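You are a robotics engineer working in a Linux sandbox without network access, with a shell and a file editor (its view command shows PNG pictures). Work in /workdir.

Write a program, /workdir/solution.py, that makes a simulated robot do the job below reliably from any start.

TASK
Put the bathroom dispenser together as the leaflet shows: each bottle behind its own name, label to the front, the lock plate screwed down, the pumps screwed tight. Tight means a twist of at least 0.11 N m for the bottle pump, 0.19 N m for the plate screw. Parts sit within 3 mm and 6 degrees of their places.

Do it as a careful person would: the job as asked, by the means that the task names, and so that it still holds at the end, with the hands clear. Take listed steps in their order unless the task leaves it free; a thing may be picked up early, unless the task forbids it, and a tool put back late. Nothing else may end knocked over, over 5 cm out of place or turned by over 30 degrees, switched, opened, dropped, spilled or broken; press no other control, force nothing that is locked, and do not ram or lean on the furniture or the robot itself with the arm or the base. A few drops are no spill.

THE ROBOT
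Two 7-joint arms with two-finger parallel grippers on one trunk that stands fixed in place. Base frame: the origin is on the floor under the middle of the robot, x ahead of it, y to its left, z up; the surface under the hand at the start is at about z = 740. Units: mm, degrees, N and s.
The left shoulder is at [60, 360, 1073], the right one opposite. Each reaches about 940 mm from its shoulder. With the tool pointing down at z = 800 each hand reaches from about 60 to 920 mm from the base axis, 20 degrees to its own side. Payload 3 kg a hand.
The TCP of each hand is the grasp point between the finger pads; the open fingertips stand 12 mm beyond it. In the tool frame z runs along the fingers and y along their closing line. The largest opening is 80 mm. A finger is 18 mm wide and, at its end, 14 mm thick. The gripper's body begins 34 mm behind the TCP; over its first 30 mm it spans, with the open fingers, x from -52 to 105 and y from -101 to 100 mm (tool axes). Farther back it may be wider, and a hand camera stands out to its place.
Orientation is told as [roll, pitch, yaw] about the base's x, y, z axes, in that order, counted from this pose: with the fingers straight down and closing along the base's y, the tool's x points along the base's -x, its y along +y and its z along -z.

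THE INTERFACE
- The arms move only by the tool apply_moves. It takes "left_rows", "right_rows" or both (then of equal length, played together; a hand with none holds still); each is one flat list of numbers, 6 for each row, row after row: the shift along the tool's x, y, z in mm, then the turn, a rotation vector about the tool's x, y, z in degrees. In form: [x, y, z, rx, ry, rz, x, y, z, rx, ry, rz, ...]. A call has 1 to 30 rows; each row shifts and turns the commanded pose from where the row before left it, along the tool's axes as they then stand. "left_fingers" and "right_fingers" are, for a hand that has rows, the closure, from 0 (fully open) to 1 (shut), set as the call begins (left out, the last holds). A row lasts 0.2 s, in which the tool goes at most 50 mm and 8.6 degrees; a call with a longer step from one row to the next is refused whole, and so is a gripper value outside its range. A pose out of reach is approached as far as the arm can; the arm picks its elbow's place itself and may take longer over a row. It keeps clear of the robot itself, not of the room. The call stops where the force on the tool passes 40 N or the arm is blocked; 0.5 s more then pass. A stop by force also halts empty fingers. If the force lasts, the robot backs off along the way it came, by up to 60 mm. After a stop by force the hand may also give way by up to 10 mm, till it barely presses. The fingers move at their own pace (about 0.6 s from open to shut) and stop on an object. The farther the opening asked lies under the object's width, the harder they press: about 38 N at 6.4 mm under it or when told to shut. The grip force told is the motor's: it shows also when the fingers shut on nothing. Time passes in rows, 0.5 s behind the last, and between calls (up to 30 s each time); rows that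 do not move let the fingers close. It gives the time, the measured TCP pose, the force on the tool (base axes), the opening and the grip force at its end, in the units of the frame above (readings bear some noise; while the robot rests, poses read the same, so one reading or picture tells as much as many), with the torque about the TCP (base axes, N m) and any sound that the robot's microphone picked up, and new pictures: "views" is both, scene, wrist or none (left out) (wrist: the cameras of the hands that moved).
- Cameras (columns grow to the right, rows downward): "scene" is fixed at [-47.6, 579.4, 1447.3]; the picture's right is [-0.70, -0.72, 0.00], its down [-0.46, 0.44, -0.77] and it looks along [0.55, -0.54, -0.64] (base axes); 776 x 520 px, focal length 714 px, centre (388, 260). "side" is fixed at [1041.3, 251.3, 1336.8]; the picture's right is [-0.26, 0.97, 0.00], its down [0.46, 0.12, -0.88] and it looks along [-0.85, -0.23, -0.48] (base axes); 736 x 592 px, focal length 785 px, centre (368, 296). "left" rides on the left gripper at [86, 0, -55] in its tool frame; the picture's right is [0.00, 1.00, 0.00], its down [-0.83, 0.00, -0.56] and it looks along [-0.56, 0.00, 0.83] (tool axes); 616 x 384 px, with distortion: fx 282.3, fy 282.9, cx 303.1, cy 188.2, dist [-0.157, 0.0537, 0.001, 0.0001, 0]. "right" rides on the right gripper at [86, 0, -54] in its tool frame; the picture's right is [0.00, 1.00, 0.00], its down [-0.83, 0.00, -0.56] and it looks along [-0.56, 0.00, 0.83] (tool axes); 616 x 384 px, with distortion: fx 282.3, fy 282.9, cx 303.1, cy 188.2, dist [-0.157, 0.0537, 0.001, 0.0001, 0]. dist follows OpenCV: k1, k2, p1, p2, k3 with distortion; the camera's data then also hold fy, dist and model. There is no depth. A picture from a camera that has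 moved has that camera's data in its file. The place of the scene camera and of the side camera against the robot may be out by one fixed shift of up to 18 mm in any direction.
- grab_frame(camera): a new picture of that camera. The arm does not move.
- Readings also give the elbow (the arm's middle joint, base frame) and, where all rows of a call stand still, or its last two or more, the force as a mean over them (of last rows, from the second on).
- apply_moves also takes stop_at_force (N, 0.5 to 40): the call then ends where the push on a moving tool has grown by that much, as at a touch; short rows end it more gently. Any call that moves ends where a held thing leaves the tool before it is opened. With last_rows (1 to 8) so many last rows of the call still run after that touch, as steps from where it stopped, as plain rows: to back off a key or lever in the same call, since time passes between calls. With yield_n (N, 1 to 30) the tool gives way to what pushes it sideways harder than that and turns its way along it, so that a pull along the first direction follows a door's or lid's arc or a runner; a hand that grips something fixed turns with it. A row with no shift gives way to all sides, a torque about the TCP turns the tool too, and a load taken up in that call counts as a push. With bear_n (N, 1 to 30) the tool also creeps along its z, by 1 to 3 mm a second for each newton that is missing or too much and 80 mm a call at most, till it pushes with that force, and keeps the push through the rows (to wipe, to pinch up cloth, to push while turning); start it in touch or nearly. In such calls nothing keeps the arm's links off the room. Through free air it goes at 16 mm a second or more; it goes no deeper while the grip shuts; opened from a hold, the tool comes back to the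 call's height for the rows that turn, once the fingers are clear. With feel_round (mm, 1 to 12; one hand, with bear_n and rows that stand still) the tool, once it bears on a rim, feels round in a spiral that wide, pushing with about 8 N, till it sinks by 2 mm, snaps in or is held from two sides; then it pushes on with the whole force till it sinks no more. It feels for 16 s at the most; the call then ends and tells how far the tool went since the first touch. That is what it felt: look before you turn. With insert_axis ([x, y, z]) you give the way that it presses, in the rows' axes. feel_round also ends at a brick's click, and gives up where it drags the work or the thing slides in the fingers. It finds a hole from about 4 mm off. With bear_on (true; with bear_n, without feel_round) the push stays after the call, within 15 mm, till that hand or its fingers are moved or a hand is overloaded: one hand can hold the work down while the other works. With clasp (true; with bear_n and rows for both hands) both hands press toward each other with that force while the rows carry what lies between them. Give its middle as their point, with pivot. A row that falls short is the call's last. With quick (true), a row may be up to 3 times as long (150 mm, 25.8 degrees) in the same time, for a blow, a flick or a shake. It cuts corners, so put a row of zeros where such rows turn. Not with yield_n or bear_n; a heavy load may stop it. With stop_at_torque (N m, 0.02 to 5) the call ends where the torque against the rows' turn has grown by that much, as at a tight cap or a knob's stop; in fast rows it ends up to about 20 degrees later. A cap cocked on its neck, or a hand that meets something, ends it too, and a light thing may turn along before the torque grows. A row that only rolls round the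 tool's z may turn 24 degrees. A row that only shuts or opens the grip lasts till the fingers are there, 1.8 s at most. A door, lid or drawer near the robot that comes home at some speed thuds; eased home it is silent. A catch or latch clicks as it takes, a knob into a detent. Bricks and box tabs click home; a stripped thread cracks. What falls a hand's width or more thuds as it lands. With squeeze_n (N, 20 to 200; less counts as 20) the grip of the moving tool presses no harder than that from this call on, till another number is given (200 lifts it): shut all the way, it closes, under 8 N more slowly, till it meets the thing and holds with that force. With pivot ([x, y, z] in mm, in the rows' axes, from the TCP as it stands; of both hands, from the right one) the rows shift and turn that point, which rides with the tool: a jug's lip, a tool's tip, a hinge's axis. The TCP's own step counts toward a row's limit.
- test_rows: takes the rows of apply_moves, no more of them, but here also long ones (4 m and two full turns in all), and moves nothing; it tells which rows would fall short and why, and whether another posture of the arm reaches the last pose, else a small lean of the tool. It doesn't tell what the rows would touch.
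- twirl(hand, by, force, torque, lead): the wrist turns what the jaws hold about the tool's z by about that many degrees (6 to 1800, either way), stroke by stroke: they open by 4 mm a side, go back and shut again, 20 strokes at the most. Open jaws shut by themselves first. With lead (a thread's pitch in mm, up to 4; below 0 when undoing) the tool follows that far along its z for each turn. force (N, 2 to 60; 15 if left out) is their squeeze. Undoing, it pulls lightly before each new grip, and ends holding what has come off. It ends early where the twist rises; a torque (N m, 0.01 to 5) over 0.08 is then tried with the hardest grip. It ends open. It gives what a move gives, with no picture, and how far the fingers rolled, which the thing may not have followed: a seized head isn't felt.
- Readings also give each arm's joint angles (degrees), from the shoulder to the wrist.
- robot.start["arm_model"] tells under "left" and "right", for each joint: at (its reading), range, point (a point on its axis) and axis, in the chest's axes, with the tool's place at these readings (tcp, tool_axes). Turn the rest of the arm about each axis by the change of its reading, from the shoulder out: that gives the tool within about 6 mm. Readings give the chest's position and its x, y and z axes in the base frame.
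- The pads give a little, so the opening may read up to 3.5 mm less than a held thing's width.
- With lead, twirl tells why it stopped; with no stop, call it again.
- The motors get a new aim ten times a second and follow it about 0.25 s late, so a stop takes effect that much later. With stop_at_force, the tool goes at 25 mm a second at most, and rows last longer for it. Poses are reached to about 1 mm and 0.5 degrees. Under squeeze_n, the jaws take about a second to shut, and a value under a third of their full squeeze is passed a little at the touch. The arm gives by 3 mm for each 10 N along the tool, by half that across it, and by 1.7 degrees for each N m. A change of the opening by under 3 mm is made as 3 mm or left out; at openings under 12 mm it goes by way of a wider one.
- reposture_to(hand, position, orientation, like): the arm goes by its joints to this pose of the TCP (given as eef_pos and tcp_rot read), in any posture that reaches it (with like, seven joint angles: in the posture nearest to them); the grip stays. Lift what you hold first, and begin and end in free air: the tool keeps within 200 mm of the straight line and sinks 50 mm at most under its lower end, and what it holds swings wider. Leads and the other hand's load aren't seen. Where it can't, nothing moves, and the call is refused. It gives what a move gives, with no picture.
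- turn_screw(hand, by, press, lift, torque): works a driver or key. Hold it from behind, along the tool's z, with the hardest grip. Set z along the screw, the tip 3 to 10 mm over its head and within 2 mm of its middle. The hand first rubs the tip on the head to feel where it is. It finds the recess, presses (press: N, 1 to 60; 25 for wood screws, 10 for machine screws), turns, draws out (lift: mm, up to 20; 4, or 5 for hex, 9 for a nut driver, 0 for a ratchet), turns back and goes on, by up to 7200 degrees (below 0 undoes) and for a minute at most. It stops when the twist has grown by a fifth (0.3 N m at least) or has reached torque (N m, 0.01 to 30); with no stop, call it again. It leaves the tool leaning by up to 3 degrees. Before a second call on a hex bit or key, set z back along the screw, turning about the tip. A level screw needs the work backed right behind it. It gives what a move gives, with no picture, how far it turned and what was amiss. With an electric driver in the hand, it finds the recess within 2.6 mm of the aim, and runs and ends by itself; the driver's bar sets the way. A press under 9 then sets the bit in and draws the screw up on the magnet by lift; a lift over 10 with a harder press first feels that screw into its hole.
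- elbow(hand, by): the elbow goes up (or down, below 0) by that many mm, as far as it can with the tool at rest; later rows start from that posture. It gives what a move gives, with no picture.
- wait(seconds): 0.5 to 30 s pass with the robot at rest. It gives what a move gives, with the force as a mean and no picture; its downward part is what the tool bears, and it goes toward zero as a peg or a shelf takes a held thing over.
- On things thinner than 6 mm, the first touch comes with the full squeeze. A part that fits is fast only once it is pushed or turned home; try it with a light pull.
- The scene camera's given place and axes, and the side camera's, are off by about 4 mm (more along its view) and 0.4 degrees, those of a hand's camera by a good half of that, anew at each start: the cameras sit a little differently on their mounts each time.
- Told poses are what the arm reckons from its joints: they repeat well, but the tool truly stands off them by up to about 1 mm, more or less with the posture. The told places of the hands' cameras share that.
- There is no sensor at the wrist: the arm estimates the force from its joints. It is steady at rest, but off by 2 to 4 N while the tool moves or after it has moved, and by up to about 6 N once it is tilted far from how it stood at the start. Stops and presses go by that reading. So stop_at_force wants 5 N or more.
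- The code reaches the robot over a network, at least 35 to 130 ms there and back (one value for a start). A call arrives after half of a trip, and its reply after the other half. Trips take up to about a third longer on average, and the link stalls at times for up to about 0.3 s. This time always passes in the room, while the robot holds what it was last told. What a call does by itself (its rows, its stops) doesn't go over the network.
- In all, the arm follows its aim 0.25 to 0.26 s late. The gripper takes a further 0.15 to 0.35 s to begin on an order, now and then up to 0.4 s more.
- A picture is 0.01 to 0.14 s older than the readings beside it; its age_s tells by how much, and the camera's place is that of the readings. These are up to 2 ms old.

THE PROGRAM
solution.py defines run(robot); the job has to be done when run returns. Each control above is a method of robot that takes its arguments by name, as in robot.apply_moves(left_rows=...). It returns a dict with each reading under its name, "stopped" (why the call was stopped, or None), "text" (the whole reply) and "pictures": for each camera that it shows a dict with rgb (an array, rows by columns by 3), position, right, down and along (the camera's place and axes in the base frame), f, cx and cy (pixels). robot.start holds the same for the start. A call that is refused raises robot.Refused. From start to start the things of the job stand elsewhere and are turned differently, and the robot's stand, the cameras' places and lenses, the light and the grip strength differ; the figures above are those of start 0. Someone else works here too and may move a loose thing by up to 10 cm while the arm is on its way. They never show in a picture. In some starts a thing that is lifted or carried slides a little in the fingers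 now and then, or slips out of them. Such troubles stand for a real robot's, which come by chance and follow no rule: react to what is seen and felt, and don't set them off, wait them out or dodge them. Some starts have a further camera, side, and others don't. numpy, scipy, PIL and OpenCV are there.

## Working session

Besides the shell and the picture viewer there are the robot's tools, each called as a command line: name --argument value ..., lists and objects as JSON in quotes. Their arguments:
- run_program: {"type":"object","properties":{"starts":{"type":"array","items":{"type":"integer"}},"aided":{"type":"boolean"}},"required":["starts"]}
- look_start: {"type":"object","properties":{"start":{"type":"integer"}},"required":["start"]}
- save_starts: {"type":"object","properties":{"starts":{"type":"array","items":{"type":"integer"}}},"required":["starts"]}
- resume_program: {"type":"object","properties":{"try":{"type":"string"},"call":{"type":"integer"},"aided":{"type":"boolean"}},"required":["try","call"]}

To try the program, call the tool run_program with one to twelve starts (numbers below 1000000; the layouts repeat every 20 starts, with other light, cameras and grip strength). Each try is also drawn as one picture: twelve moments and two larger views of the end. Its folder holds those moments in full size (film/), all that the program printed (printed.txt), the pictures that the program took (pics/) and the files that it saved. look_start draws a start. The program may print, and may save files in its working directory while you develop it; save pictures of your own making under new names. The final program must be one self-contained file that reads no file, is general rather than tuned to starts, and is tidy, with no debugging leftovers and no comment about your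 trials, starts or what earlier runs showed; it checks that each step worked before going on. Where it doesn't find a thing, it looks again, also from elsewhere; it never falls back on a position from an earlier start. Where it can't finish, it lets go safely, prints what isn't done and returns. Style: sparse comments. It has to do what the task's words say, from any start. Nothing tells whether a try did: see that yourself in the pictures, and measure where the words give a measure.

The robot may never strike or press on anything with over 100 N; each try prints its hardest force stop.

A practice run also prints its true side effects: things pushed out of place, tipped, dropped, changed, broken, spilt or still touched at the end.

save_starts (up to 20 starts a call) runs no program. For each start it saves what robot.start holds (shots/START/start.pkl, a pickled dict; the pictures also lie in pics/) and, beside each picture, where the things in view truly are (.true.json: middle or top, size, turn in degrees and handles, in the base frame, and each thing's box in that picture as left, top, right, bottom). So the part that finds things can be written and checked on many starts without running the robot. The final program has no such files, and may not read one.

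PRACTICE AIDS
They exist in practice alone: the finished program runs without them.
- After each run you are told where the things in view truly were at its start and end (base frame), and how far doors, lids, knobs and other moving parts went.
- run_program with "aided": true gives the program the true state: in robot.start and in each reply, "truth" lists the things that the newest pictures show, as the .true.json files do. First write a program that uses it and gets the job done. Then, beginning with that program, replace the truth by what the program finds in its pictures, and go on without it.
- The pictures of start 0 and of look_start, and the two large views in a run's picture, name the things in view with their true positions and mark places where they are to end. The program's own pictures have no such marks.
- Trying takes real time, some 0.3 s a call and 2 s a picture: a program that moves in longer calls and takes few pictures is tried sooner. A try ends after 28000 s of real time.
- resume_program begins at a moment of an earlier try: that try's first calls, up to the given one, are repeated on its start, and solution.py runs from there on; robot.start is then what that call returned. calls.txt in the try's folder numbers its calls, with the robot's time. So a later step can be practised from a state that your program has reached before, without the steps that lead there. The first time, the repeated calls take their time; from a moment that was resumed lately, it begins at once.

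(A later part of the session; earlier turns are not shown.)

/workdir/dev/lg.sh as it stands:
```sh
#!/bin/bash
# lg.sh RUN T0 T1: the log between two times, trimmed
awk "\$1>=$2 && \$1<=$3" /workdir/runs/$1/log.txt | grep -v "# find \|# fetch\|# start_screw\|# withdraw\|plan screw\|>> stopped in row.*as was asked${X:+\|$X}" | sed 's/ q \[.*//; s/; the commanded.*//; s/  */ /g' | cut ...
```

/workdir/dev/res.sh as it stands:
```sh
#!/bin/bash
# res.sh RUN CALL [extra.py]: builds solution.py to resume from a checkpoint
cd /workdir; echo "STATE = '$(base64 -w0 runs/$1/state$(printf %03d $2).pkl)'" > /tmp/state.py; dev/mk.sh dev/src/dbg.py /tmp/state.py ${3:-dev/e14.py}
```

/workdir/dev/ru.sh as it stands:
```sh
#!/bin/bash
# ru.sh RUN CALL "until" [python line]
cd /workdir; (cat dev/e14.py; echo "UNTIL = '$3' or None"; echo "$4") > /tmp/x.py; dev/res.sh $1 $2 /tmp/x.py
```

```bash
cd /workdir; cat dev/src/g_job.py
```

```text
# ---------------------------------------------------------------- moving things

APPROACH = 130.0
STEEP, FLAT_HAND = 58.0, 105.0
Plan = namedtuple("Plan", "cost hand grasp")


def anything(hand, grasp):
    return 0.0


def turned(seat):
    """A seat for a round thing, at all yaws."""
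    return [Thing(None, compose(seat.local, upright((0, 0, 0), yaw)), carrier=seat.carrier) for yaw in range(0, 360, 30)]


def room_at(spot, cloud, enough):
    return np.linalg.norm((cloud - spot)[:, :2], axis=1).min(initial=enough)


def room_between(given, taken):
    """The gap between two hands while a thing passes from one grasp to the other."""
    shapes = [Thing(gripper(round(opening)), backed(given.pose, back))
              for opening, back in ((given.width, 0), (given.opening, 0), (given.opening, 40))]
    obstacles = Obstacles(shapes)
    return min(obstacles.clearance(gripper(taken.opening), backed(taken.pose, back)) for back in (0, 30, 60))


class Mover(Finder):
    """Chooses hands and grasps, and takes things up. A purpose tells what it costs to go on with a hand and a grasp."""

    def to_seats(self, thing, seats, tilt=None, only=None):
        """With a tilt, rough grasps will do too, as long as the hand ends up leaning no more than that."""
        obstacles = self.scene.obstacles(thing)

        def purpose(hand, grasp):
            if only not in (None, hand) or grasp.rough and not tilt:
                return np.inf
            poses = [raised(compose(seat.pose, grasp.pose), 4 * grasp.rough) for seat in seats]
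            poses = [pose for pose in poses if -pose[1][2, 2] > np.cos(np.radians(tilt or 90))]
            awkward = [4 * ramp(R[2, 2], -0.5, 0) for _, R in poses]
            return (hand.ease(poses, [grasp] * len(poses), obstacles) + awkward).min(initial=np.inf)

        return purpose

    def to_hands(self, wanted):
        def purpose(hand, grasp):
            gap = max((room_between(grasp, end) for end in wanted.get(hand.other, ())), default=0)
            return 3 * ramp(-gap, -12, -4) if gap > 4 else np.inf

        return purpose

    def plan(self, thing, purpose, start=None, grasps=None):
        """The easiest hand and grasp for a purpose, or None."""
        ghost, obstacles = Thing(thing.model, start or thing.pose), self.scene.obstacles(thing)
        grasps = [grasp for grasp in grasps or self.scene.grasps(ghost) if -grip_on(ghost, grasp)[1][2, 2] > 0.5]
        tools, itself, best = [grip_on(ghost, grasp) for grasp in grasps], Obstacles([ghost]), Plan(np.inf, None, None)
        for hand in self.hands:
            if not hand.load:
                costs = hand.ease(tools, grasps, obstacles) + [grasp.cost for grasp in grasps]
                for i in np.argsort(costs):
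                    if costs[i] < best.cost and itself.clearance(gripper(grasps[i].opening), tools[i]) > 1:
                        best = min(best, Plan(costs[i] + purpose(hand, grasps[i]), hand, grasps[i]), key=lambda plan: plan.cost)
        return best if best.hand else None

    def take(self, thing, plan):
        if not plan:
            for hand in self.hands:
                hand.misses.clear()
            raise Trouble(f"no hand can get at the {thing.name}")
        plan.hand.other.park()
        plan.hand.pick(thing, plan.grasp)
        return plan.hand

    def free_spots(self, thing, lying):
        """Groups of seats on open parts of the board, the nearest and roomiest first."""
        model, obstacles = thing.model, self.scene.obstacles(thing)
        tall = obstacles.cloud[obstacles.cloud[:, 2] > self.scene.floor + 45]
        stances = [(tilt, height) for tilt, height, _ in model.stances
                   if (tilt[2, 2] < 0.7) == lying and abs(height + (model.corners @ tilt[2]).min()) < 3]
        if lying:
            stances = [(spin(swing_between(Z, tilt[:, 2])) @ spin(Z * -thing.roll), height) for tilt, height in stances[:1]]
        spots = carry(self.board.pose, lattice(np.linspace(-90, 90, 5), np.arange(-270, 271, 30 if model is PLATE else 45), 0))

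        for spot in sorted(spots, key=lambda spot: norm((spot - thing.middle)[:2]) - 8 * room_at(spot, tall, 120)):
            turns = [(spin(Z * yaw) @ self.board.R @ tilt, height) for yaw in range(0, 360, 45) for tilt, height in stances]
            seats = [Thing(model, (at_height(spot - R @ model.middle, self.scene.floor + height), R)) for R, height in turns]
            seats = [seat for seat in seats if self.scene.on_board(seat.corners, 40 * (model is PLATE)).all()
                     and obstacles.clearance(model, raised(seat.pose, 10)) > 8]
            if seats:
                yield seats

    def open_spot(self, elbow_room=0):
        """A point of bare board near its middle, and this far from tall things."""
        cloud = self.scene.obstacles().cloud
        tall = cloud[cloud[:, 2] > self.scene.floor + 45]
        spots = carry(self.board.pose, lattice(np.linspace(-60, 90, 6), np.arange(-240, 241, 30), 0))
        return min(spots, key=lambda spot: norm(spot - self.board.p) - 8 * room_at(spot, cloud, 70) - 8 * room_at(spot, tall, elbow_room))

    def set_down(self, hand, seats):
        thing, seat = hand.load, hand.easiest(seats)
        if seat.carrier:
            return hand.put_in(seat, 15 - thing.model.corners[:, 2].min(), 4)
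        hand.other.park()
        hand.bring(raised(hand.holding_at(seat.pose), 25))
        if hand.lower(seat.pose) > 8 and not seat.lies:
            raise Trouble(f"the {thing.name} does not come to stand on the board")
        hand.leave(None)
        thing.pose, thing.found = seat.pose, not seat.lies
        hand.withdraw(min(80, hand.width + 18))

    def put_aside(self, hand):
        """Leaves a hand's load where it is safe."""
        thing = hand.load
        holes = [turned(seat) for seat in self.seats(thing) if thing in self.pumps + self.screws and self.is_free(seat, thing)]
        for stops in itertools.chain(holes, self.free_spots(thing, False), self.free_spots(thing, True)):
            if np.isfinite(self.to_seats(thing, stops, FLAT_HAND if stops[0].carrier else STEEP)(hand, hand.grasp)):
                return self.set_down(hand, stops)
        raise Trouble(f"there is no room to put the {thing.name} down")

    def stand_up(self, thing, stops, tilt):
        self.set_down(self.fetch(thing, self.to_seats(thing, stops, tilt)), stops)
        self.find(thing)

    def rough_grasps(self, thing):
        """The most promising ways to get hold of a thing at all."""
        grasps = self.scene.grasps(thing) + list(self.scene.snatches(thing) if thing.tipped else thing.model.makeshifts)
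        obstacles, tools = self.scene.obstacles(thing), [grip_on(thing, grasp) for grasp in grasps]
        costs = np.min([hand.ease(tools, grasps, obstacles) for hand in self.hands], axis=0) + [grasp.cost for grasp in grasps]
        grasps = [grasps[i] for i in np.argsort(costs)[:50] if np.isfinite(costs[i])]
        return [self.scene.centred(thing, grasp, obstacles) if grasp.start else grasp for grasp in grasps]

    def shift(self, thing, purpose):
        """Moves a thing to where it can be taken up for a purpose."""
        grasps, options = self.rough_grasps(thing), []
        for stops in itertools.islice(self.free_spots(thing, thing.tipped), 14 if grasps else 0):
            for stop in stops:
                onward = self.plan(thing, purpose, stop.pose)
                if onward:
                    options.append((onward.cost + norm(stop.p - thing.p) / 300, stop))
        best = None
        for cost, stop in sorted(options, key=lambda option: option[0]):
            plan = (not best or cost < best[0] - 2) and self.plan(thing, self.to_seats(thing, [stop], STEEP), grasps=grasps)
            if plan and (not best or cost + plan.cost < best[0]):
                best = cost + plan.cost, plan, stop
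        if best:
            self.set_down(self.take(thing, best[1]), [best[2]])
            self.find(thing)

    def pushers(self, thing, way):
        """The costs of pushing a thing this way with the shut fingers, and the poses from which they start."""
        itself, ahead, ground = Obstacles([thing]), unit(way), thing.corners[:, 2].min()
        levels = (0.8,) if thing in self.screws else (2, REST_HEIGHT + 3)
        for turn, lean, level, aside in itertools.product(SIDES, (0, 20, -20, 40, -40, 52, -52), levels, (0, -6, 6)):
            p, R = fingertips_at(at_height(thing.middle + aside * np.cross(Z, ahead), ground + level), pointing(heading(way) + turn, lean))
            backs = (back for back in range(0, 200, 4) if itself.clearance(gripper(0), (p - back * ahead, R)) > 3)
            back = next(backs, 0)
            if back:
                yield abs(lean) / 20 + level / 10 + abs(aside) / 5, (p - back * ahead, R)

    def sweep(self, thing, purpose, grasps=None):
        """Pushes a hemmed-in thing along the board to where there is more room."""
        scene, obstacles, shut = self.scene, self.scene.obstacles(thing), Grasp(None, 0, 0)
        tall = obstacles.cloud[obstacles.cloud[:, 2] > scene.floor + 45]
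        least = min(0, obstacles.clearance(thing.model, raised(thing.pose, 2)) - 1.5)
        lengthwise = unit(at_height(thing.R[:, 2] + 1e-6, 0))
        options = []
        for ahead in (lengthwise, -lengthwise, *ring(0 * Z, 1, 16) @ self.holder.R.T):
            for length in range(10, 251, 10):
                end = Thing(thing.model, raised((thing.p + length * ahead, thing.R), 2))
                gap = obstacles.clearance(thing.model, end.pose)
                if gap < least or scene.on_board(end.corners, -8).mean() < scene.on_board(thing.corners, -8).mean():
                    break
                if length in (30, 60, 100, 160, 250):
                    stuck = not self.plan(thing, purpose, (thing.p + length * ahead, thing.R), grasps)
                    options.append((length / 60 - room_at(end.middle, tall, 120) / 20 - gap / 10 + 7 * stuck, length * ahead))
        best = np.inf, None, None, None
        for base, way in sorted(options, key=lambda option: option[0]):
            pushers = [(cost, (p, R)) for cost, (p, R) in (self.pushers(thing, way) if base < best[0] - 2 else ())
                       if all(obstacles.clearance(gripper(0), (p + share * way, R)) > 1.5 for share in np.linspace(0, 1, 9))]
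            for hand in (hand for hand in self.hands if pushers and not hand.load):
                costs = base + vec(*(cost for cost, _ in pushers))
                for share in (0, 1):
                    costs += hand.ease([(p + share * way, R) for _, (p, R) in pushers], [shut] * len(pushers), obstacles) / 2
                best = min(best, (costs.min(), hand, pushers[costs.argmin()][1], way), key=lambda entry: entry[0])
        if best[1]:
            best[1].push(thing, *best[2:])
            self.find(thing)

    def shed(self, hand):
        """Lets a screw that sits anyhow in the fingers down on an open part of the board."""
        screw, spot = hand.load, self.open_spot(170)
        tools = [(spot + Z * FINGERTIP, pointing(yaw)) for yaw in range(0, 360, 30)]
        tool = tools[np.argmin(hand.ease([raised(tool, 1) for tool in tools], [Grasp(None, 30, 0)] * len(tools), self.scene.obstacles()))]
        hand.other.park()
        hand.bring(raised(tool, 22))
        hand.sink(raised(tool, 1), 8, 1.5)
        hand.leave(None)
        screw.pose, screw.found = upright(spot), False
        hand.withdraw(30)

    def gather(self, screw, _):
        """Gets a hemmed-in screw out into the open."""
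        if not self.plan(screw, anything, grasps=self.scene.pinches(screw)):
            self.sweep(screw, anything, self.scene.pinches(screw))
        self.shed(self.take(screw, self.plan(screw, anything, grasps=self.scene.pinches(screw))))
        self.find(screw)

    def fetch(self, thing, purpose):
        """Takes a thing up for a purpose, first moving it to a better place if need be."""
        if thing.held:
            if np.isfinite(purpose(thing.carrier, thing.carrier.grasp)):
                return thing.carrier
            self.put_aside(thing.carrier)
            self.find(thing)
        plan = self.plan(thing, purpose)
        for help_out in (self.gather,) if thing in self.screws else (self.shift, self.sweep):
            if not plan:
                help_out(thing, purpose)
                plan = self.plan(thing, purpose)
        return self.take(thing, plan)

    def meeting(self, thing, grips):
        """The cost and the pose of the best place over the board for two hands to hold a thing by these grips."""
        scene, obstacles = self.scene, self.scene.obstacles(thing)
        axes = [grips[hand][1][:, 2] for hand in self.hands]
        middle = np.mean([grips[hand][0] for hand in self.hands], axis=0)
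        level = Rotation.align_vectors([(0, 1, -1), (0, -1, -1)], axes)[0].as_matrix()
        poses, costs = [], []
        for x, y, yaw, lean in itertools.product((-75, -45, 0), (-60, 0, 60), (0, 25, -25), (0, 15, -15)):
            R = spin(Z * yaw) @ spin(X * lean) @ level
            p = vec(self.board.p[0] + x, y, 0) - R @ middle
            parts = [Thing(thing.model, (p, R))] + [Thing(gripper(60), compose((p, R), grip)) for grip in grips.values()]
            lowest = min(part.corners[:, 2].min() for part in parts)
            for height in (25, 70, 120, scene.ceiling - scene.floor + 10):
                poses.append((p + Z * (scene.floor + height - lowest), R))
                costs.append((carry(poses[-1], thing.model.middle)[2] - scene.floor) / 10 + 3 * (x < -60))
        tools = [[backed(compose(pose, grips[hand]), back) for pose in poses] for hand in self.hands for back in (0, APPROACH)]
        _, rooms, knuckles = zip(*(self.hands[i // 2].postures(row) for i, row in enumerate(tools)))
        costs = np.where(np.min(rooms, axis=0) > 5, costs - np.min(rooms, axis=0).clip(0, 25), np.inf)
        for i in np.argsort(costs)[:np.isfinite(costs).sum()]:
            if (obstacles.clearance(thing.model, poses[i]) > 12
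                    and all(obstacles.clearance(gripper(60), row[i]) > 20 for row in tools)
                    and all(obstacles.distance(row[i]) > WRIST_RADIUS + 20 for row in knuckles)):
                return costs[i], poses[i]
        return np.inf, None

    def hand_over(self, thing, grasps):
        """Passes a held thing to the other hand, which takes it by one of the grasps."""
        giver, taker = thing.carrier, thing.carrier.other
        held = inverse(thing.local)
        options = []
        for grasp in grasps:
            gap = room_between(giver.grasp._replace(pose=held), grasp)
            cost, pose = self.meeting(thing, {giver: held, taker: grasp.pose}) if gap > 3 else (np.inf, None)
            options.append((cost - min(gap, 15) + 5 * grasp.cost, grasp, pose))
        _, grasp, pose = min(options, key=lambda option: option[0])
        if not pose:
            raise Trouble(f"the {thing.name} can't be passed to the {taker.name} hand")
< truncated lines 262-457 >
...One that leans is first pinched straight."""
        (p, R), lead = (screw.p + Z * SCREW.grasps[0].pose[0][2], hand.aim[1]), SCREW_PITCH * STROKE / 360
        lowest = self.plate.at(0, 0, PLATE_THICKNESS)[2] + FINGERTIP + TOUCH_OFFSET + 0.6
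        hand.settle((p + Z * 12, R))
        if hand.sink((at_height(p, max(p[2], lowest)), R)):
            raise Trouble("the fingers met something on their way to the screw")
        for turn in (90, -90) * 2 * leaning:
            hand.grip(0, 20)
            hand.grip(20)
            hand.roll(turn)
        for z in np.maximum(lowest, p[2] - np.arange(0, travel, lead)):
            hand.settle((at_height(p, z), R), tolerance=0.6)
            if hand.grip(0, 20) < 6:
                break
            hand.play([[0, 0, min(1.5, z - lowest), 0, 0, 0]])
            hand.roll(STROKE)
            hand.grip(20)
            hand.play([[0, 0, -3, 0, 0, 0]])
            hand.roll(-STROKE)
        hand.grip(20)
        hand.go((p + Z * 15, R), step=8.0)

    def run_down(self, y, rest):
        """Turns a screw in till its head is felt to be no more than this far above the plate."""
        screw = self.screw_in[y]
        hand = self.looker(screw.p)
        hand.reach((screw.p + Z * 30, pointing(self.stroke_start(hand, screw))), 20)
        proud = self.feel_head(hand, screw, y)
        for _ in range(4):
            if rest + 1.3 < proud < 10:
                leaning = int(proud > SCREW_LOOSE - SCREW_HEAD + 1.6)
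                if not leaning:
                    self.locate_head(hand, screw)
                self.twiddle(hand, screw, 0.5 if leaning else proud - rest, leaning)
                proud = self.feel_head(hand, screw, y)
        if not -2.5 < proud <= rest + 1.3:
            del self.screw_in[y]
            screw.found, screw.phantoms = False, [self.plate.at(0, y, PLATE_THICKNESS)] * bool(proud < 0)
            raise Trouble("the screw does not go down its thread")
        self.proud[screw] = rest

    def driving_room(self, hand, screw):
        start = self.stroke_start(hand, screw)
        return hand.room([(screw.p + Z * 220, pointing(start - turn)) for turn in np.linspace(0, STROKE, 4)]).min()

    def take_driver(self, screw):
        """Brings the screwdriver end-on into a hand that can turn the screw."""
        rooms = {hand: min(self.driving_room(hand, screw) for screw in self.screws if screw not in self.done) for hand in self.hands}
        users = [hand for hand in self.hands if rooms[hand] > 10] or [max(self.hands, key=lambda h: self.driving_room(h, screw))]
        if self.driver.held and (self.driver.carrier.other if self.driver.crosswise else self.driver.carrier) not in users:
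            self.return_driver()
        if not self.driver.held:
            self.find(self.driver)
            self.driver_home = self.driver_home or Thing(DRIVER, self.driver.pose)
            self.fetch(self.driver, self.to_hands(dict.fromkeys(users, DRIVER.grasps)))
        if self.driver.crosswise:
            self.hand_over(self.driver, DRIVER.grasps)
        return self.driver.carrier

    def driver_is_home(self):
        driver, home = self.driver, self.driver_home
        self.find(driver)
        return not driver.held and norm(driver.middle - home.middle) < 20 and driver.R[:, 2] @ home.R[:, 2] > 0.98

    def return_driver(self):
        driver, homeward = self.driver, self.to_seats(self.driver, [self.driver_home], STEEP)
        if driver.held and not driver.crosswise:
            grasps = self.scene.grasps(self.driver_home)
            costs = [grasp.cost + min(12, homeward(driver.carrier.other, grasp)) for grasp in grasps]
            self.hand_over(driver, [grasp._replace(cost=cost) for grasp, cost in zip(grasps, costs)])
        if not self.driver_is_home():
            self.set_down(self.fetch(driver, homeward), [self.driver_home])
            driver.found = True
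            if not self.driver_is_home():
                raise Trouble("the screwdriver does not lie where it was put")
        self.driver_home = None

    @property
    def tip(self):
        """The tip of the held screwdriver, in the tool's frame."""
        return carry(self.driver.local, DRIVER_TIP)

    def shift_tip(self, tip):
        """Swings and slides the screwdriver in the fingers so that its tip is here."""
        R = spin(swing_between(self.driver.local[1][:, 2], unit(tip))) @ self.driver.local[1]
        self.driver.local = tip - R @ DRIVER_TIP, R

    def locate_bit(self, hand, tool):
        """Looks at the screwdriver's bit against the bare board."""
        hand.bring(tool)
        view = hand.view()
        self.scene.shows(self.driver, [view])
        self.shift_tip(carry(inverse(hand.pose), tip_of(self.driver.at(*DRIVER_TIP), self.driver.R[:, 2], view)))

    def gauge_bit(self, hand):
        """Touches the plate with the bit, which tells how far along the camera's ray it is."""
        hand.press(4, 5)
        eye, tip = hand.lens.mount[0], self.tip
        deeper = self.driver.at(*DRIVER_TIP)[2] - self.plate.at(0, 0, PLATE_THICKNESS)[2]
        if abs(deeper) > 8:
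            raise Trouble("the screwdriver's bit does not reach the plate where it should")
        self.shift_tip(tip + (tip - eye) * deeper / (tip - eye)[2])

    def stroke(self, hand, idle):
        """Turns the screwdriver as far as the wrist goes. Returns whether the screw holds against it."""
        start, row = hand.pose[1], [0, 0, 0, *6.2 * unit(self.tip)]
        for _ in range(3):
            rows = int((STROKE - turn_since(start, hand.pose[1], STROKE / 2)) / 6.2)
            if rows < 2 or not hand.play([row] * rows, pivot=self.tip, bear_n=9, stop_at_torque=0.35):
                break
            twists = [0]
            while len(twists) < 6:
                twists.append(hand.nudge(self.tip, bear_n=9) - idle)
                if np.mean(twists[-2:]) > SCREW_TWIST:
                    return True
        return False

    def draw_bit(self, hand):
        """Eases the twist, so that the bit comes out without lifting the holder."""
        axis = unit(self.tip)
        for _ in range(4):
            hand.play([[0, 0, 0, *axis * -3], STILL], pivot=self.tip)
            hand.play([[*axis * -5.5, 0, 0, 0]] * 2 + [STILL] * 2)
            if hand.read("wrist_force")[2] > -5:
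                break
            hand.play([[*axis * 7, 0, 0, 0]])

    def tighten_screw(self, y):
        screw = self.screw_in[y]
        hand = self.take_driver(screw)
        start = pointing(self.stroke_start(hand, screw))
        beside = 11 * start[:, 1] * np.sign(start[:, 1] @ (self.plate.p - screw.p))
        screw.pose = self.plate.seat(0, y, PLATE_THICKNESS + SCREW_HEAD).pose

        def at(point):
            R = spin(swing_between(start @ unit(self.tip), -Z)) @ start
            return point - R @ self.tip, R

        hand.other.park()
        self.locate_bit(hand, at(self.open_spot() + Z * 40))
        hand.bring(at(screw.p + beside + Z * 14))
        idle = hand.idle_torque(self.tip)
        self.locate_head(hand, screw)
        hand.settle(at(screw.p + beside + Z * 2), self.tip)
        self.gauge_bit(hand)
        for shift in (0, 0, 1.2, -1.2, 0, 0):
            hand.go(at(screw.p + beside + Z * 5))
            self.locate_head(hand, screw)
            hand.settle(at(screw.p + shift * start[:, 0] + Z * 3), self.tip, 0.25)
            hand.press(9, 5)
            tight = self.stroke(hand, idle)
            self.draw_bit(hand)
            if tight:
                self.done.add(screw)
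                return hand.go(hand.above(raised(hand.aim, 25)), step=10.0)
        raise Trouble("the screw does not get tight")

    def set_pump(self, bottle):
        """Stands a pump in a bottle. It will be tight after whole turns, so its nozzle has to point to the front now."""
        seat = bottle.seat(0, 0, BOTTLE_HEIGHT + PUMP_LOOSE, yaw=wrap(self.holder.yaw - bottle.yaw))
        pump = self.spare(self.pumps, self.pump_on, bottle.p)
        self.find(pump)
        if pump.fallen:
            self.stand_up(pump, turned(seat), FLAT_HAND)
        if not pump.held:
            self.read_nozzle(pump)
        for _ in range(3):
            self.fetch(pump, self.to_seats(pump, [seat])).put_in(seat, PUMP_TUBE - PUMP_LOOSE + 10, 3)
            pump.pose = upright(at_height(pump.p, seat.p[2]), pump.yaw)
            self.read_nozzle(pump)
            if abs(wrap(pump.yaw - self.holder.yaw)) < 3.5:
                break
        self.pump_on[bottle], self.to_turn[pump] = pump, 360 * PUMP_TURNS

    def turn_pump(self, hand, pump, angle):
        """One clockwise stroke on the collar. Where the thread ends, it goes on a little and returns the twist felt."""
        start = min((pointing(pump.yaw + half) for half in (0, 180)),
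                    key=lambda R: abs(hand.wrist_angle(pump.p, R) - hand.side * angle / 2 - hand.WRIST_MID))
        over = pump.p + Z * 50, start
        if norm(hand.aim[0] - over[0]) > 10:
            hand.reach(over, 50)
        hand.go(over, opening=50)
        hand.check(pump)
        hand.settle((pump.p + Z * 50, start))
        if hand.sink((pump.p, start), step=8.0):
            raise Trouble("the fingers met something on their way to the pump")
        if hand.grip(0, PUMP.squeeze) < 28:
            raise Trouble("the pump was not gripped well")
        hand.press(4, 3)
        stopped = hand.roll(angle, 20, bear_n=4, stop_at_torque=0.8)
        at_end = angle > 0 and (stopped or self.to_turn[pump] < 190)
        twists = [hand.nudge(bear_n=4) for _ in range(5 if at_end else 0)]
        turned = turn_since(start, hand.pose[1], angle / 2)
        self.to_turn[pump] -= turned
        pump.pose = pump.p - Z * PUMP_PITCH * turned / 360, spin(Z * -turned) @ pump.R
        hand.grip(61)
        if hand.sink((pump.p + Z * 50, hand.aim[1]), step=8.0):
            raise Trouble("the fingers caught on the pump")
        return np.mean(twists[2:]) - hand.idle_torque() if at_end else None

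    def tighten_pump(self, bottle):
        """It is tight when the wrist feels the twist and the nozzle stays behind the fingers."""
        pump = self.pump_on[bottle]
        hand = min(self.hands, key=lambda hand: norm(bottle.p - hand.shoulder) + 0.3 * norm(bottle.p - hand.aim[0]))
        hand.other.park()
        for _ in range(10):
            twist = self.turn_pump(hand, pump, np.clip(self.to_turn[pump], 20, 180))
            if twist is not None:
                lag = self.read_nozzle(pump)
                self.to_turn[pump] += lag
                pump.pose = raised(pump.pose, PUMP_PITCH * lag / 360)
                if lag > 7 and twist > PUMP_TWIST:
                    break
        else:
            raise Trouble("the pump does not get tight")
        if self.to_turn[pump] > 180 or abs(wrap(pump.yaw - self.holder.yaw)) > 5 and self.redone[bottle] < 3:
            self.redone[bottle] += 1
            for _ in range(2 * PUMP_TURNS):
                self.turn_pump(hand, pump, -180)
            del self.pump_on[bottle]
            raise Trouble("it got tight at the wrong angle")
        self.done.add(pump)

    def pending(self):
        """The steps that are still to do, in their order. The plate is taken before the middle bottle hems it in."""
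        if not self.pocket:
            yield "find the parts", self.survey
        first, middle, last = sorted(self.bottles, key=lambda bottle: self.pocket.get(bottle, 0))
        for bottle in (first, last, middle):
            if bottle is middle and self.plate not in self.done and (self.plate.crosswise or not self.plate.held):
                yield "take the lock plate", self.take_plate
            if bottle not in self.done:
                yield f"seat the {bottle.name}", partial(self.seat_bottle, bottle)
        if self.plate not in self.done:
            yield "lay the lock plate", self.lay_plate
        posts = dict(zip(("left", "right"), POSTS))
        for side, rest in (("right", 2), ("left", 0), ("right", 0)):
            if posts[side] not in self.screw_in:
                yield f"put in the {side} screw", partial(self.start_screw, posts[side])
            if self.proud.get(self.screw_in.get(posts[side]), np.inf) > rest:
                yield f"turn in the {side} screw", partial(self.run_down, posts[side], rest)
        for side, y in reversed(posts.items()):
            if self.screw_in.get(y) not in self.done:
                yield f"tighten the {side} screw", partial(self.tighten_screw, y)
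        if self.driver_home:
            yield "put the screwdriver back", self.return_driver
        for bottle in (first, middle, last):
            if bottle not in self.pump_on:
                yield f"put a pump on the {bottle.name}", partial(self.set_pump, bottle)
            if self.pump_on.get(bottle) not in self.done:
                yield f"tighten the pump on the {bottle.name}", partial(self.tighten_pump, bottle)
        if self.holder not in self.done:
            yield "look the dispenser over", self.look_over

    def look_over(self):
        """Takes both hands well away, and looks at the work from above."""
        views = [self.overview(self.right, self.holder.p)]
        if not self.scene.shows(self.plate, views):
            raise Trouble("the dispenser is not where it was")
        self.done.add(self.holder)

    def let_go(self, hand):
        if hand.load is self.driver:
            self.return_driver()
        else:
            self.put_aside(hand)

    def recover(self, afresh):
        """Brings both hands into free air and takes stock. To begin afresh, they put down what they were working with."""
        for hand in sorted(self.hands, key=lambda hand: bool(hand.load)):
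            hand.retreat()
        for hand in self.hands:
            if hand.load:
                hand.find_load()
        if self.pocket:
            self.find(self.holder)
        for hand in self.hands:
            if afresh and hand.load and (hand.load is not self.plate or self.done.issuperset(self.bottles)):
                self.let_go(hand)

    def assemble(self):
        tries, failed = Counter(), None
        while max(tries.values(), default=0) < TRIES:
            name = "take stock"
            try:
                if failed:
                    self.recover(afresh=tries[failed] % 3 == 0)
                name, step = next(self.pending(), (None, None))
                if not step:
                    return
                step()
                failed = None
            except Exception as trouble:
                print(f"Could not {name}: {trouble}.")
                tries[name] += 1
                failed = name

    def give_up(self):
        """Puts down what the hands hold and takes them away, as far as that can be done."""
        for action in (Hand.retreat, self.let_go, Hand.park):
            for hand in self.hands:
                if hand.load or action != self.let_go:
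                    with suppress(Exception):
                        action(hand)
```

```bash
cd /workdir; sed -n 262,457p dev/src/g_job.py
```

```text
        def before(back):
            return backed(compose(thing.pose, grasp.pose), back)

        taker.park()
        giver.bring(giver.holding_at(pose))
        taker.reach(before(APPROACH), grasp.opening)
        for back in (60, 0):
            taker.check(thing)
            if taker.sink(before(back)):
                raise Trouble(f"the fingers met something on their way to the {thing.name}")
        taker.close_on(thing, grasp)
        giver.load = None
        giver.grip(giver.grasp.opening)
        giver.go(backed(giver.aim, APPROACH), step=20.0)
        giver.park()
        taker.feel_load()


# ---------------------------------------------------------------- the job

TRIES = 14
STROKE = 186.5
TOUCH_OFFSET = 0.8
SCREW_TWIST, PUMP_TWIST = 0.3, 0.16


def turn_since(before, after, about):
    """How far the tool has turned clockwise, seen from above."""
    return about + wrap(swing_twist(before)[1] - swing_twist(after)[1] - about)


def seat_over(points, z):
    """The pose whose y axis runs from the last point to the first."""
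    return upright(at_height(np.mean(points, axis=0), z), heading(points[0] - points[-1]) - 90)


class Job(Mover):

    def __init__(self, link):
        super().__init__(link)
        self.done, self.redone, self.driver_home = set(), Counter(), None
        self.screw_in, self.proud, self.pump_on, self.to_turn = {}, {}, {}, {}

    def seat_bottle(self, bottle):
        seat = self.holder.seat(0, self.pocket[bottle], POCKET_FLOOR)
        for thing in (self.holder, *(other for other in self.bottles if other not in self.done and other is not bottle), bottle):
            self.find(thing)
        if bottle.fallen:
            self.stand_up(bottle, sum(itertools.islice(self.free_spots(bottle, False), 4), []), STEEP)
        if not bottle.held:
            self.read_label(bottle)
        self.fetch(bottle, self.to_seats(bottle, [seat])).put_in(seat, POCKET_RIM - POCKET_FLOOR + 18, 18)
        bottle.pose = seat.pose
        view = self.look_at_side(bottle, 0)
        if not self.scene.shows(bottle, [view]):
            raise Trouble(f"the {bottle.name} does not stand in its pocket")
        bottle.pose = seat.pose
        if self.faces(bottle, [view]).get(0, 1) < PRINTED / 2:
            self.labelled.discard(bottle)
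            raise Trouble(f"the {bottle.name} does not show its label")
        self.done.add(bottle)

    def plate_seats(self):
        return [self.holder.seat(0, 0, POST_HEIGHT, yaw=yaw) for yaw in (0, 180)]

    def take_plate(self):
        self.find(self.plate)
        only = None if self.done.issuperset(self.bottles) else self.right
        self.fetch(self.plate, self.to_seats(self.plate, self.plate_seats(), only=only))

    def measure_tops(self):
        """Locates the holder by its posts. Returns the middles of the necks, in the holder's frame."""
        def tops():
            return ([self.holder.at(0, y, POST_HEIGHT) for y in POSTS],
                    [self.holder.at(0, y, POCKET_FLOOR + BOTTLE_HEIGHT) for y in POCKETS])

        self.find(self.holder)
        hand = self.plate.carrier.other
        hand.other.park()
        view = hand.look_at(np.vstack(tops()), self.holder, distances=(200, 240))
        hand.check(self.holder, view)
        self.holder.pose = seat_over([centre_of(POST_TOP, top, view, "post") for top in tops()[0]], self.holder.p[2])
        return carry(inverse(self.holder.pose), [centre_of(MOUTH, top, view, "neck") for top in tops()[1]])

    def lay_plate(self):
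        hand, necks = self.plate.carrier, self.measure_tops()
        seat = hand.easiest(self.plate_seats())
        over_necks = Thing(None, compose(seat_over(necks, POST_HEIGHT), (0 * Z, seat.local[1])), carrier=self.holder)
        height = necks[0][2] - POST_HEIGHT
        hand.hover(over_necks, height + 6)
        for _ in range(3):
            view = hand.view()
            hand.check(self.plate, view)
            view.moving.clear()
            guess = min(carry(self.holder.pose, necks), key=lambda neck: norm(neck - view.eye[0]))
            error = centre_of(MOUTH, guess, view, "neck") - guess
            self.holder.pose = self.holder.p + error, self.holder.R
            hand.settle(raised(hand.holding_at(over_necks.pose), height + 6), self.plate.local[0])
            if norm(error) < 1.5:
                break
        hand.lower_in(raised(over_necks.pose, height - 9), 5, np.inf)
        if not hand.sink(raised(hand.holding_at(seat.pose), 6), 15, 3.0):
            hand.settle(raised(hand.holding_at(seat.pose), 6), self.plate.local[0])
        hand.lower_in(seat.pose, 7)
        hand.leave(self.holder)
        hand.withdraw(hand.grasp.opening)
        self.plate.pose = seat.pose
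        if not self.confirm(self.plate):
            raise Trouble("the lock plate does not lie on its posts")
        self.done.add(self.plate)

    def spare(self, things, used, place):
        """The handiest of the things that are not used up."""
        def handiness(thing):
            plan = thing.found and not thing.held and self.plan(thing, anything)
            away = norm((thing.p - place)[:2])
            return not thing.held, not thing.found, away > 10, not plan, thing.fallen, away + 50 * (plan.cost if plan else 0)

        return min((thing for thing in things if thing not in used.values()), key=handiness)

    def start_screw(self, y):
        """Stands a screw in a post. One that lies is first stood up in the post that a level hand gets at."""
        screw = self.spare(self.screws, self.screw_in, self.plate.at(0, y, 0))
        self.find(screw)
        if screw.carrier is self.plate and abs(screw.local[0][1] - y) < 9:
            self.screw_in[y], self.proud[screw] = screw, np.inf
            return
        post = max(POSTS) if screw.fallen else y
        seats = turned(self.plate.seat(0, post, PLATE_THICKNESS + SCREW_LOOSE))
        hand = self.fetch(screw, self.to_seats(screw, seats, FLAT_HAND))
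        seat, depth = hand.easiest(seats), SCREW_LENGTH - SCREW_LOOSE
        hand.hover(seat, depth + 7)
        self.gauge_screw(hand, raised((seat.p + 8 * unit(at_height(self.plate.p, seat.p[2]) - seat.p), seat.R), depth))
        for look in range(4):
            hand.settle(raised(hand.holding_at(seat.pose), depth + 5), screw.local[0], 0.3)
            if look == 3 or not self.aim_screw(hand, post):
                break
        try:
            hand.lower_in(seat.pose, 1.6, 6)
        except Trouble:
            if hand.load_slid or not hand.is_caught():
                raise
        hand.leave(self.plate)
        if post == y:
            self.screw_in[y], self.proud[screw] = screw, np.inf
        hand.withdraw(hand.grasp.opening)

    def gauge_screw(self, hand, beside):
        """Touches the plate beside the hole, which tells how far the screw stands out of the fingers."""
        hand.go(raised(hand.holding_at(beside), 6))
        gap = hand.lower(beside)
        hand.load.pose = raised(hand.load.pose, -gap)
        hand.shift(Z * 5)

    def aim_screw(self, hand, y):
        """Locates the plate's hole and the held screw's recess. Returns whether the two have to be lined up anew."""
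        screw, view, hole = hand.load, hand.view(), self.plate.at(0, y, PLATE_THICKNESS)
        with suppress(Trouble):
            self.plate.pose = self.plate.p + centre_of(HOLE, hole, view, "screw hole", SURE_MATCH) - hole, self.plate.R
        view.moving.clear()
        try:
            screw.pose = centre_of(HOLE, screw.p, view, "screw's head", 0.6), screw.R
            if screw.crosswise and abs(shank_offset(screw, view)) > 1.3:
                raise Trouble("the screw sits askew in the fingers")
        except Trouble:
            self.shed(hand)
            raise
        return norm((screw.p - self.plate.at(0, y, 0))[:2]) > 0.5

    def stroke_start(self, hand, screw):
        """The yaw from which the wrist can turn a whole stroke clockwise."""
        return hand.yaw_for(screw.p, hand.WRIST_MID) + STROKE / 2

    def locate_head(self, hand, screw):
        view = hand.view()
        hand.check(self.plate, view)
        in_hole = screw.local
        if fit(screw, [view], [self.plate], vec(2, 2, 0, 0, 0, 0), reaches=(3, 2, 2)) < GOOD_MATCH:
            screw.local = in_hole

    def feel_head(self, hand, screw, y):
        """Touches the screw in a post with the shut fingers. Returns how far its head stands proud."""
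        hand.check(self.plate)
        head, R = self.plate.seat(0, y, PLATE_THICKNESS + SCREW_HEAD), hand.aim[1]
        hand.grip(0)
        hand.go((head.p + Z * (FINGERTIP + 11), R), step=10.0)
        hand.sink((head.p + Z * (FINGERTIP - 7), R), 6, 1.5)
        proud = hand.pose[0][2] - FINGERTIP - TOUCH_OFFSET - head.p[2]
        screw.pose = raised(head.pose, proud)
        hand.go((screw.p + Z * 24, R), step=10.0)
        hand.grip(20)
        return proud

    def twiddle(self, hand, screw, travel, leaning):
        """Turns a screw with the fingers, as far as takes it down by this much. One that leans is first pinched straight."""
```

```bash
cd /workdir; grep -a "=====\|PRINT" runs/056_start94/log.txt | head -40 | cut -c1-160; echo; grep -a "=====\|PRINT" runs/056_start90/log.txt | head -30 | cut -c1-160; cat dev/e14.py dev/src/h_run.py
```

```text
 ===== find the parts call None
  92 ===== seat the lotion bottle call 38
 188 PRINT Could not seat the lotion bottle: the lotion bottle does not come to rest in its place.
 213 ===== seat the lotion bottle call 87
 230 PRINT Could not seat the lotion bottle: the lotion bottle is not where it was.
 252 ===== seat the lotion bottle call 107
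 267 PRINT Could not seat the lotion bottle: the lotion bottle is not where it was.
 298 PRINT Could not take stock: the right arm was stopped: stopped in row 16 (right hand): the force on the tool passed its limit at 40 N (the readings are fro
 319 ===== seat the lotion bottle call 140
 335 PRINT Could not seat the lotion bottle: the lotion bottle is not where it was.
 357 ===== seat the lotion bottle call 160
 370 PRINT Could not seat the lotion bottle: the lotion bottle is not where it was.
 391 ===== seat the lotion bottle call 180
 405 PRINT Could not seat the lotion bottle: the lotion bottle is not where it was.
 433 PRINT Could not take stock: the right arm was stopped: stopped in row 16 (right hand): the force on the tool passed its limit at 40 N (the readings are fro
 453 ===== seat the lotion bottle call 213
 471 PRINT Could not seat the lotion bottle: the lotion bottle is not where it was.
 493 ===== seat the lotion bottle call 233
 511 PRINT Could not seat the lotion bottle: the lotion bottle is not where it was.
 531 ===== seat the lotion bottle call 253
 546 PRINT Could not seat the lotion bottle: the lotion bottle is not where it was.
 577 PRINT Could not take stock: the right arm was stopped: stopped in row 16 (right hand): the force on the tool passed its limit at 40 N (the readings are fro
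 604 PRINT Could not take stock: the lotion bottle does not come to stand on the board.
 624 ===== seat the lotion bottle call 300
 639 PRINT Could not seat the lotion bottle: the lotion bottle is not where it was.
 658 ===== seat the lotion bottle call 320
 672 PRINT Could not seat the lotion bottle: the lotion bottle is not where it was.
 694 ===== seat the lotion bottle call 340
 709 PRINT Could not seat the lotion bottle: the lotion bottle is not where it was.
 740 PRINT Could not take stock: the lotion bottle does not come to stand on the board.
 762 ===== seat the lotion bottle call 374
 779 PRINT Could not seat the lotion bottle: the lotion bottle is not where it was.
 800 ===== seat the lotion bottle call 394
 814 PRINT Could not seat the lotion bottle: the lotion bottle is not where it was.
 814 PRINT Not done: seat the lotion bottle 20

 ===== find the parts call None
  86 ===== seat the lotion bottle call 37
 143 ===== seat the shampoo bottle call 73
 213 ===== take the lock plate call 116
 229 ===== seat the shower gel bottle call 129
 231 PRINT Could not seat the shower gel bottle: the right arm was stopped: stopped in row 10 (right hand): the held thing left the tool; the commanded pose is 
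 246 ===== take the lock plate call 143
 324 PRINT Could not take the lock plate: no hand can get at the lock plate.
 342 ===== take the lock plate call 183
 389 PRINT Could not take the lock plate: no hand can get at the lock plate.
 402 ===== take the lock plate call 212
 501 PRINT Could not take the lock plate: no hand can get at the lock plate.
 513 ===== take the lock plate call 255
 572 PRINT Could not take the lock plate: no hand can get at the lock plate.
 586 ===== take the lock plate call 283
 624 PRINT Could not take the lock plate: no hand can get at the lock plate.
 639 ===== take the lock plate call 309
 698 PRINT Could not take the lock plate: no hand can get at the lock plate.
 711 ===== take the lock plate call 338
 747 PRINT Could not take the lock plate: no hand can get at the lock plate.
 761 ===== take the lock plate call 365
 822 PRINT Could not take the lock plate: no hand can get at the lock plate.
 835 ===== take the lock plate call 394
 875 PRINT Could not take the lock plate: no hand can get at the lock plate.
 889 ===== take the lock plate call 421
 946 PRINT Could not take the lock plate: no hand can get at the lock plate.
 958 ===== take the lock plate call 450
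 994 PRINT Could not take the lock plate: no hand can get at the lock plate.
1008 ===== take the lock plate call 476
1062 PRINT Could not take the lock plate: the left arm was stopped: stopped in row 5 (left hand): the force on the tool passed its limit at 40 N (the readings a
UNTIL = None
def run(robot):
    job = make_job(robot)
    if UNTIL:
        pend = Job.pending
        Job.pending = lambda self: itertools.takewhile(lambda e: not e[0].startswith(UNTIL), pend(self))
    job.assemble()
    left = [name for name, _ in job.pending()]
    if left: print("Not done:", left[0], len(left)); job.give_up()


def run(robot):
    job = Job(Link(robot))
    job.assemble()
    undone = [name for name, _ in job.pending()]
    if undone:
        job.give_up()
        print(f"Not done: {'; '.join(undone)}.")
```

```bash
cd /workdir; dev/ru.sh 056_start94 87 "seat the shampoo"
```

```text
2869 solution.py
```

resume_program --try "056_start94" --call 87 --aided true

```text
start 94: the program ran to its end; ended at 630 s after 301 calls; force stops 1, the hardest at 40 N; side effects: bathset lotion is still touched; picture: runs/057_start94/film.png
truly, at the start (base frame, mm): shampoo dispenser bottle middle [403.0, 150.0, 817.0], turned -90.0 degrees; shower gel dispenser bottle middle [548.0, 140.0, 817.0], turned -90.0 degrees; lotion dispenser bottle middle [458.0, 43.0, 817.0], turned 147.0 degrees; lock plate middle [458.0, -150.0, 764.0], turned -90.0 degrees; bottle pump middle [401.0, -355.0, 823.0], turned -90.0 degrees; bottle pump middle [441.0, -445.0, 823.0], turned -90.0 degrees; bottle pump middle [531.0, -375.0, 823.0], turned -90.0 degrees; plate screw middle [378.0, -5.0, 762.0], turned -90.0 degrees; plate screw middle [378.0, -65.0, 762.0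], turned -90.0 degrees; cross screwdriver middle [378.0, -210.0, 765.0], turned -90.0 degrees; dispenser holder middle [563.0, -150.0, 811.0], turned -90.0 degrees; dispenser job board middle [478.0, -150.0, 800.0], turned -90.0 degrees; dispenser leaflet middle [737.0, -143.0, 873.0], turned -90.0 degrees
truly, at the end (base frame, mm): shampoo dispenser bottle middle [403.0, 150.0, 817.0], turned -90.0 degrees; shower gel dispenser bottle middle [548.0, 140.0, 817.0], turned -90.0 degrees; lotion dispenser bottle middle [475.0, -423.0, 958.0], turned -47.0 degrees; lock plate middle [458.0, -150.0, 764.0], turned -90.0 degrees; bottle pump middle [401.0, -355.0, 823.0], turned -90.0 degrees; bottle pump middle [441.0, -445.0, 823.0], turned -90.0 degrees; bottle pump middle [531.0, -375.0, 823.0], turned -90.0 degrees; plate screw middle [378.0, -5.0, 762.0], turned -90.0 degrees; plate screw middle [378.0, -65.0, 762.0], turned -90.0 degrees; cross screwdriver middle [378.0, -210.0, 765.0], turned -90.0 degrees; dispenser holder middle [562.0, -185.0, 811.0], turned -90.0 degrees; dispenser job board middle [478.0, -150.0, 800.0], turned -90.0 degrees; dispenser leaflet middle [737.0, -143.0, 873.0], turned -90.0 degrees
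Could not seat the lotion bottle: the lotion bottle is not where it was.
Could not seat the lotion bottle: the right arm was stopped: stopped in row 22 (right hand): the force on the tool passed its limit at 40 N (the readings are from after the stop); the commanded pose is now the measured one.
Could not seat the lotion bottle: the right hand can't put the lotion bottle in its place.
Could not take stock: the right hand can't put the lotion bottle in its place.
Could not seat the lotion bottle: the right hand can't put the lotion bottle in its place.
Could not seat the lotion bottle: the right hand can't put the lotion bottle in its place.
Could not seat the lotion bottle: the right hand can't put the lotion bottle in its place.
Could not take stock: the right hand can't put the lotion bottle in its place.
Could not seat the lotion bottle: the right hand can't put the lotion bottle in its place.
Could not seat the lotion bottle: the right hand can't put the lotion bottle in its place.
Could not seat the lotion bottle: the right hand can't put the lotion bottle in its place.
Could not take stock: the right hand can't put the lotion bottle in its place.
Could not take stock: the right hand can't put the lotion bottle in its place.
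Could not seat the lotion bottle: the right hand can't put the lotion bottle in its place.
Could not seat the lotion bottle: the right hand can't put the lotion bottle in its place.
Could not seat the lotion bottle: the right hand can't put the lotion bottle in its place.
Could not take stock: the right hand can't put the lotion bottle in its place.
Could not seat the lotion bottle: the right hand can't put the lotion bottle in its place.
Could not seat the lotion bottle: the right hand can't put the lotion bottle in its place.
Not done: seat the lotion bottle 1
```

```bash
cd /workdir; W=170 X="settle" dev/lg.sh 057_start94 0 260 | head -120
```

```text
 217 view 28 left [ 575.7 -186.5 928. ] [0.0, -0.2, -180.0]
 217 fit holder m0.81 v28 [ 563.6 -183.6 748.6] yaw 0.7 tilt 0.0 d [0.8 0.1 0. ] 0.2 | err 1.6 1.4 0.6 tyaw 0 tilt 0
 221 view 29 left [402.3 111.7 941.4] [0.0, 18.0, -90.2]
 221 fit shampoo bo m0.96 v29 [403.7 151.7 748.6] yaw -0.1 tilt 0.0 d [0.7 0.4 0. ] 0.1 | err 0.7 1.7 -1.4 tyaw 0 tilt 0
 224 view 30 left [547.1 101.4 942.4] [0.0, 18.0, -90.2]
 224 fit shower gel m0.95 v30 [548.7 141.8 748.6] yaw -0.0 tilt 0.0 d [0.7 0. 0. ] 0.0 | err 0.7 1.8 -1.4 tyaw 0 tilt 0
 224 # hover call 93
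 231 view 31 right [ 565.7 -254.2 916.8] [0.0, -0.1, 90.5]
 231 fit lotion bot m0.06 v31 [ 566.2 -256.1 811.1] yaw 0.7 tilt 1.0 d [ 0.1 -1.9 -4.2] 0.6 HELD | err 0.9 -38.0 -37.9 tyaw 0 tilt 82
 231 PRINT Could not seat the lotion bottle: the lotion bottle is not where it was.
 238 is_caught -> False r [ 565.6 -254.2 916.8] [0.0, -0.1, 90.5] F [1.5, -0.1, 0.8] Tz -0.12 w 49.9
 240 # find_load call 103
 241 view 32 right [ 565.7 -254.4 1047.8] [0.0, -0.2, 90.6]
 241 fit lotion bot m0.15 v32 [ 566.2 -251.4 943.3] yaw 0.8 tilt 1.3 d [ 0.1 2.9 -3. ] 1.6 HELD | err 1.1 -36.0 -36.7 tyaw 0 tilt 82
 241 fit lotion bot m0.18 v32 [ 565.9 -227.9 959.5] yaw 0.7 tilt 16.4 d [0. 0.1 3.5] 0.7 HELD | err 0.8 -29.8 -23.3 tyaw 0 tilt 82
 241 fit lotion bot m0.27 v32 [ 565.8 -215.8 964.4] yaw 0.8 tilt 24.1 d [ 0.1 -3.4 2.4] 1.7 HELD | err 1.0 -26.1 -21.4 tyaw 0 tilt 82
 241 fit lotion bot m0.29 v32 [ 565.8 -226.9 954.9] yaw 0.7 tilt 16.1 d [-0. -0.6 4.7] 0.4 HELD | err 0.6 -28.5 -27.7 tyaw 0 tilt 82
 241 fit lotion bot m0.33 v32 [ 566.4 -287.5 930.4] yaw 0.8 tilt 14.8 d [-0. -0.2 -2.4] 1.4 HELD | err 0.9 -53.3 -51.8 tyaw 0 tilt 82
 241 fit lotion bot m0.35 v32 [ 565.9 -230.8 958.3] yaw 0.7 tilt 17.4 d [0. 3.2 2.4] 1.7 HELD | err 0.9 -33.8 -24.7 tyaw 0 tilt 82
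 241 fit lotion bot m0.42 v32 [ 566.8 -310.8 941.1] yaw 0.8 tilt 22.9 d [0.1 1.9 0.8] 3.3 HELD | err 1.4 -67.7 -44.2 tyaw 0 tilt 82
 241 fit lotion bot m0.58 v32 [ 565.1 -153.2 1021.2] yaw -89.6 tilt 74.8 d [-0. 4.6 4.7] 3.0 HELD | err 0.5 -0.8 -8.2 tyaw 0 tilt 82
 241 fit lotion bot m0.70 v32 [ 567.1 -354.3 1029.6] yaw 91.0 tilt 79.5 d [-0. 0. -0.4] 0.8 HELD | err 1.0 -71.5 -5.1 tyaw 0 tilt 82
 258 view 33 left [ 591.6 -169.7 930.8] [-0.2, 17.6, 29.9]
 258 fit holder m0.90 v33 [ 562.4 -184. 748.6] yaw 0.4 tilt 0.0 d [-1.3 -0.4 0. ] 0.3 | err 0.4 1.0 0.6 tyaw 0 tilt 0
 258 ===== seat the lotion bottle call 107
 258 # seat_bottle lotion bottle call 107
 260 view 34 left [ 591.1 -170.3 930.8] [-0.2, 17.6, 29.9]
 260 fit holder m0.89 v34 [ 562.5 -184. 748.6] yaw 0.4 tilt 0.0 d [ 0.1 -0. 0. ] 0.0 | err 0.5 1.0 0.6 tyaw 0 tilt 0
```

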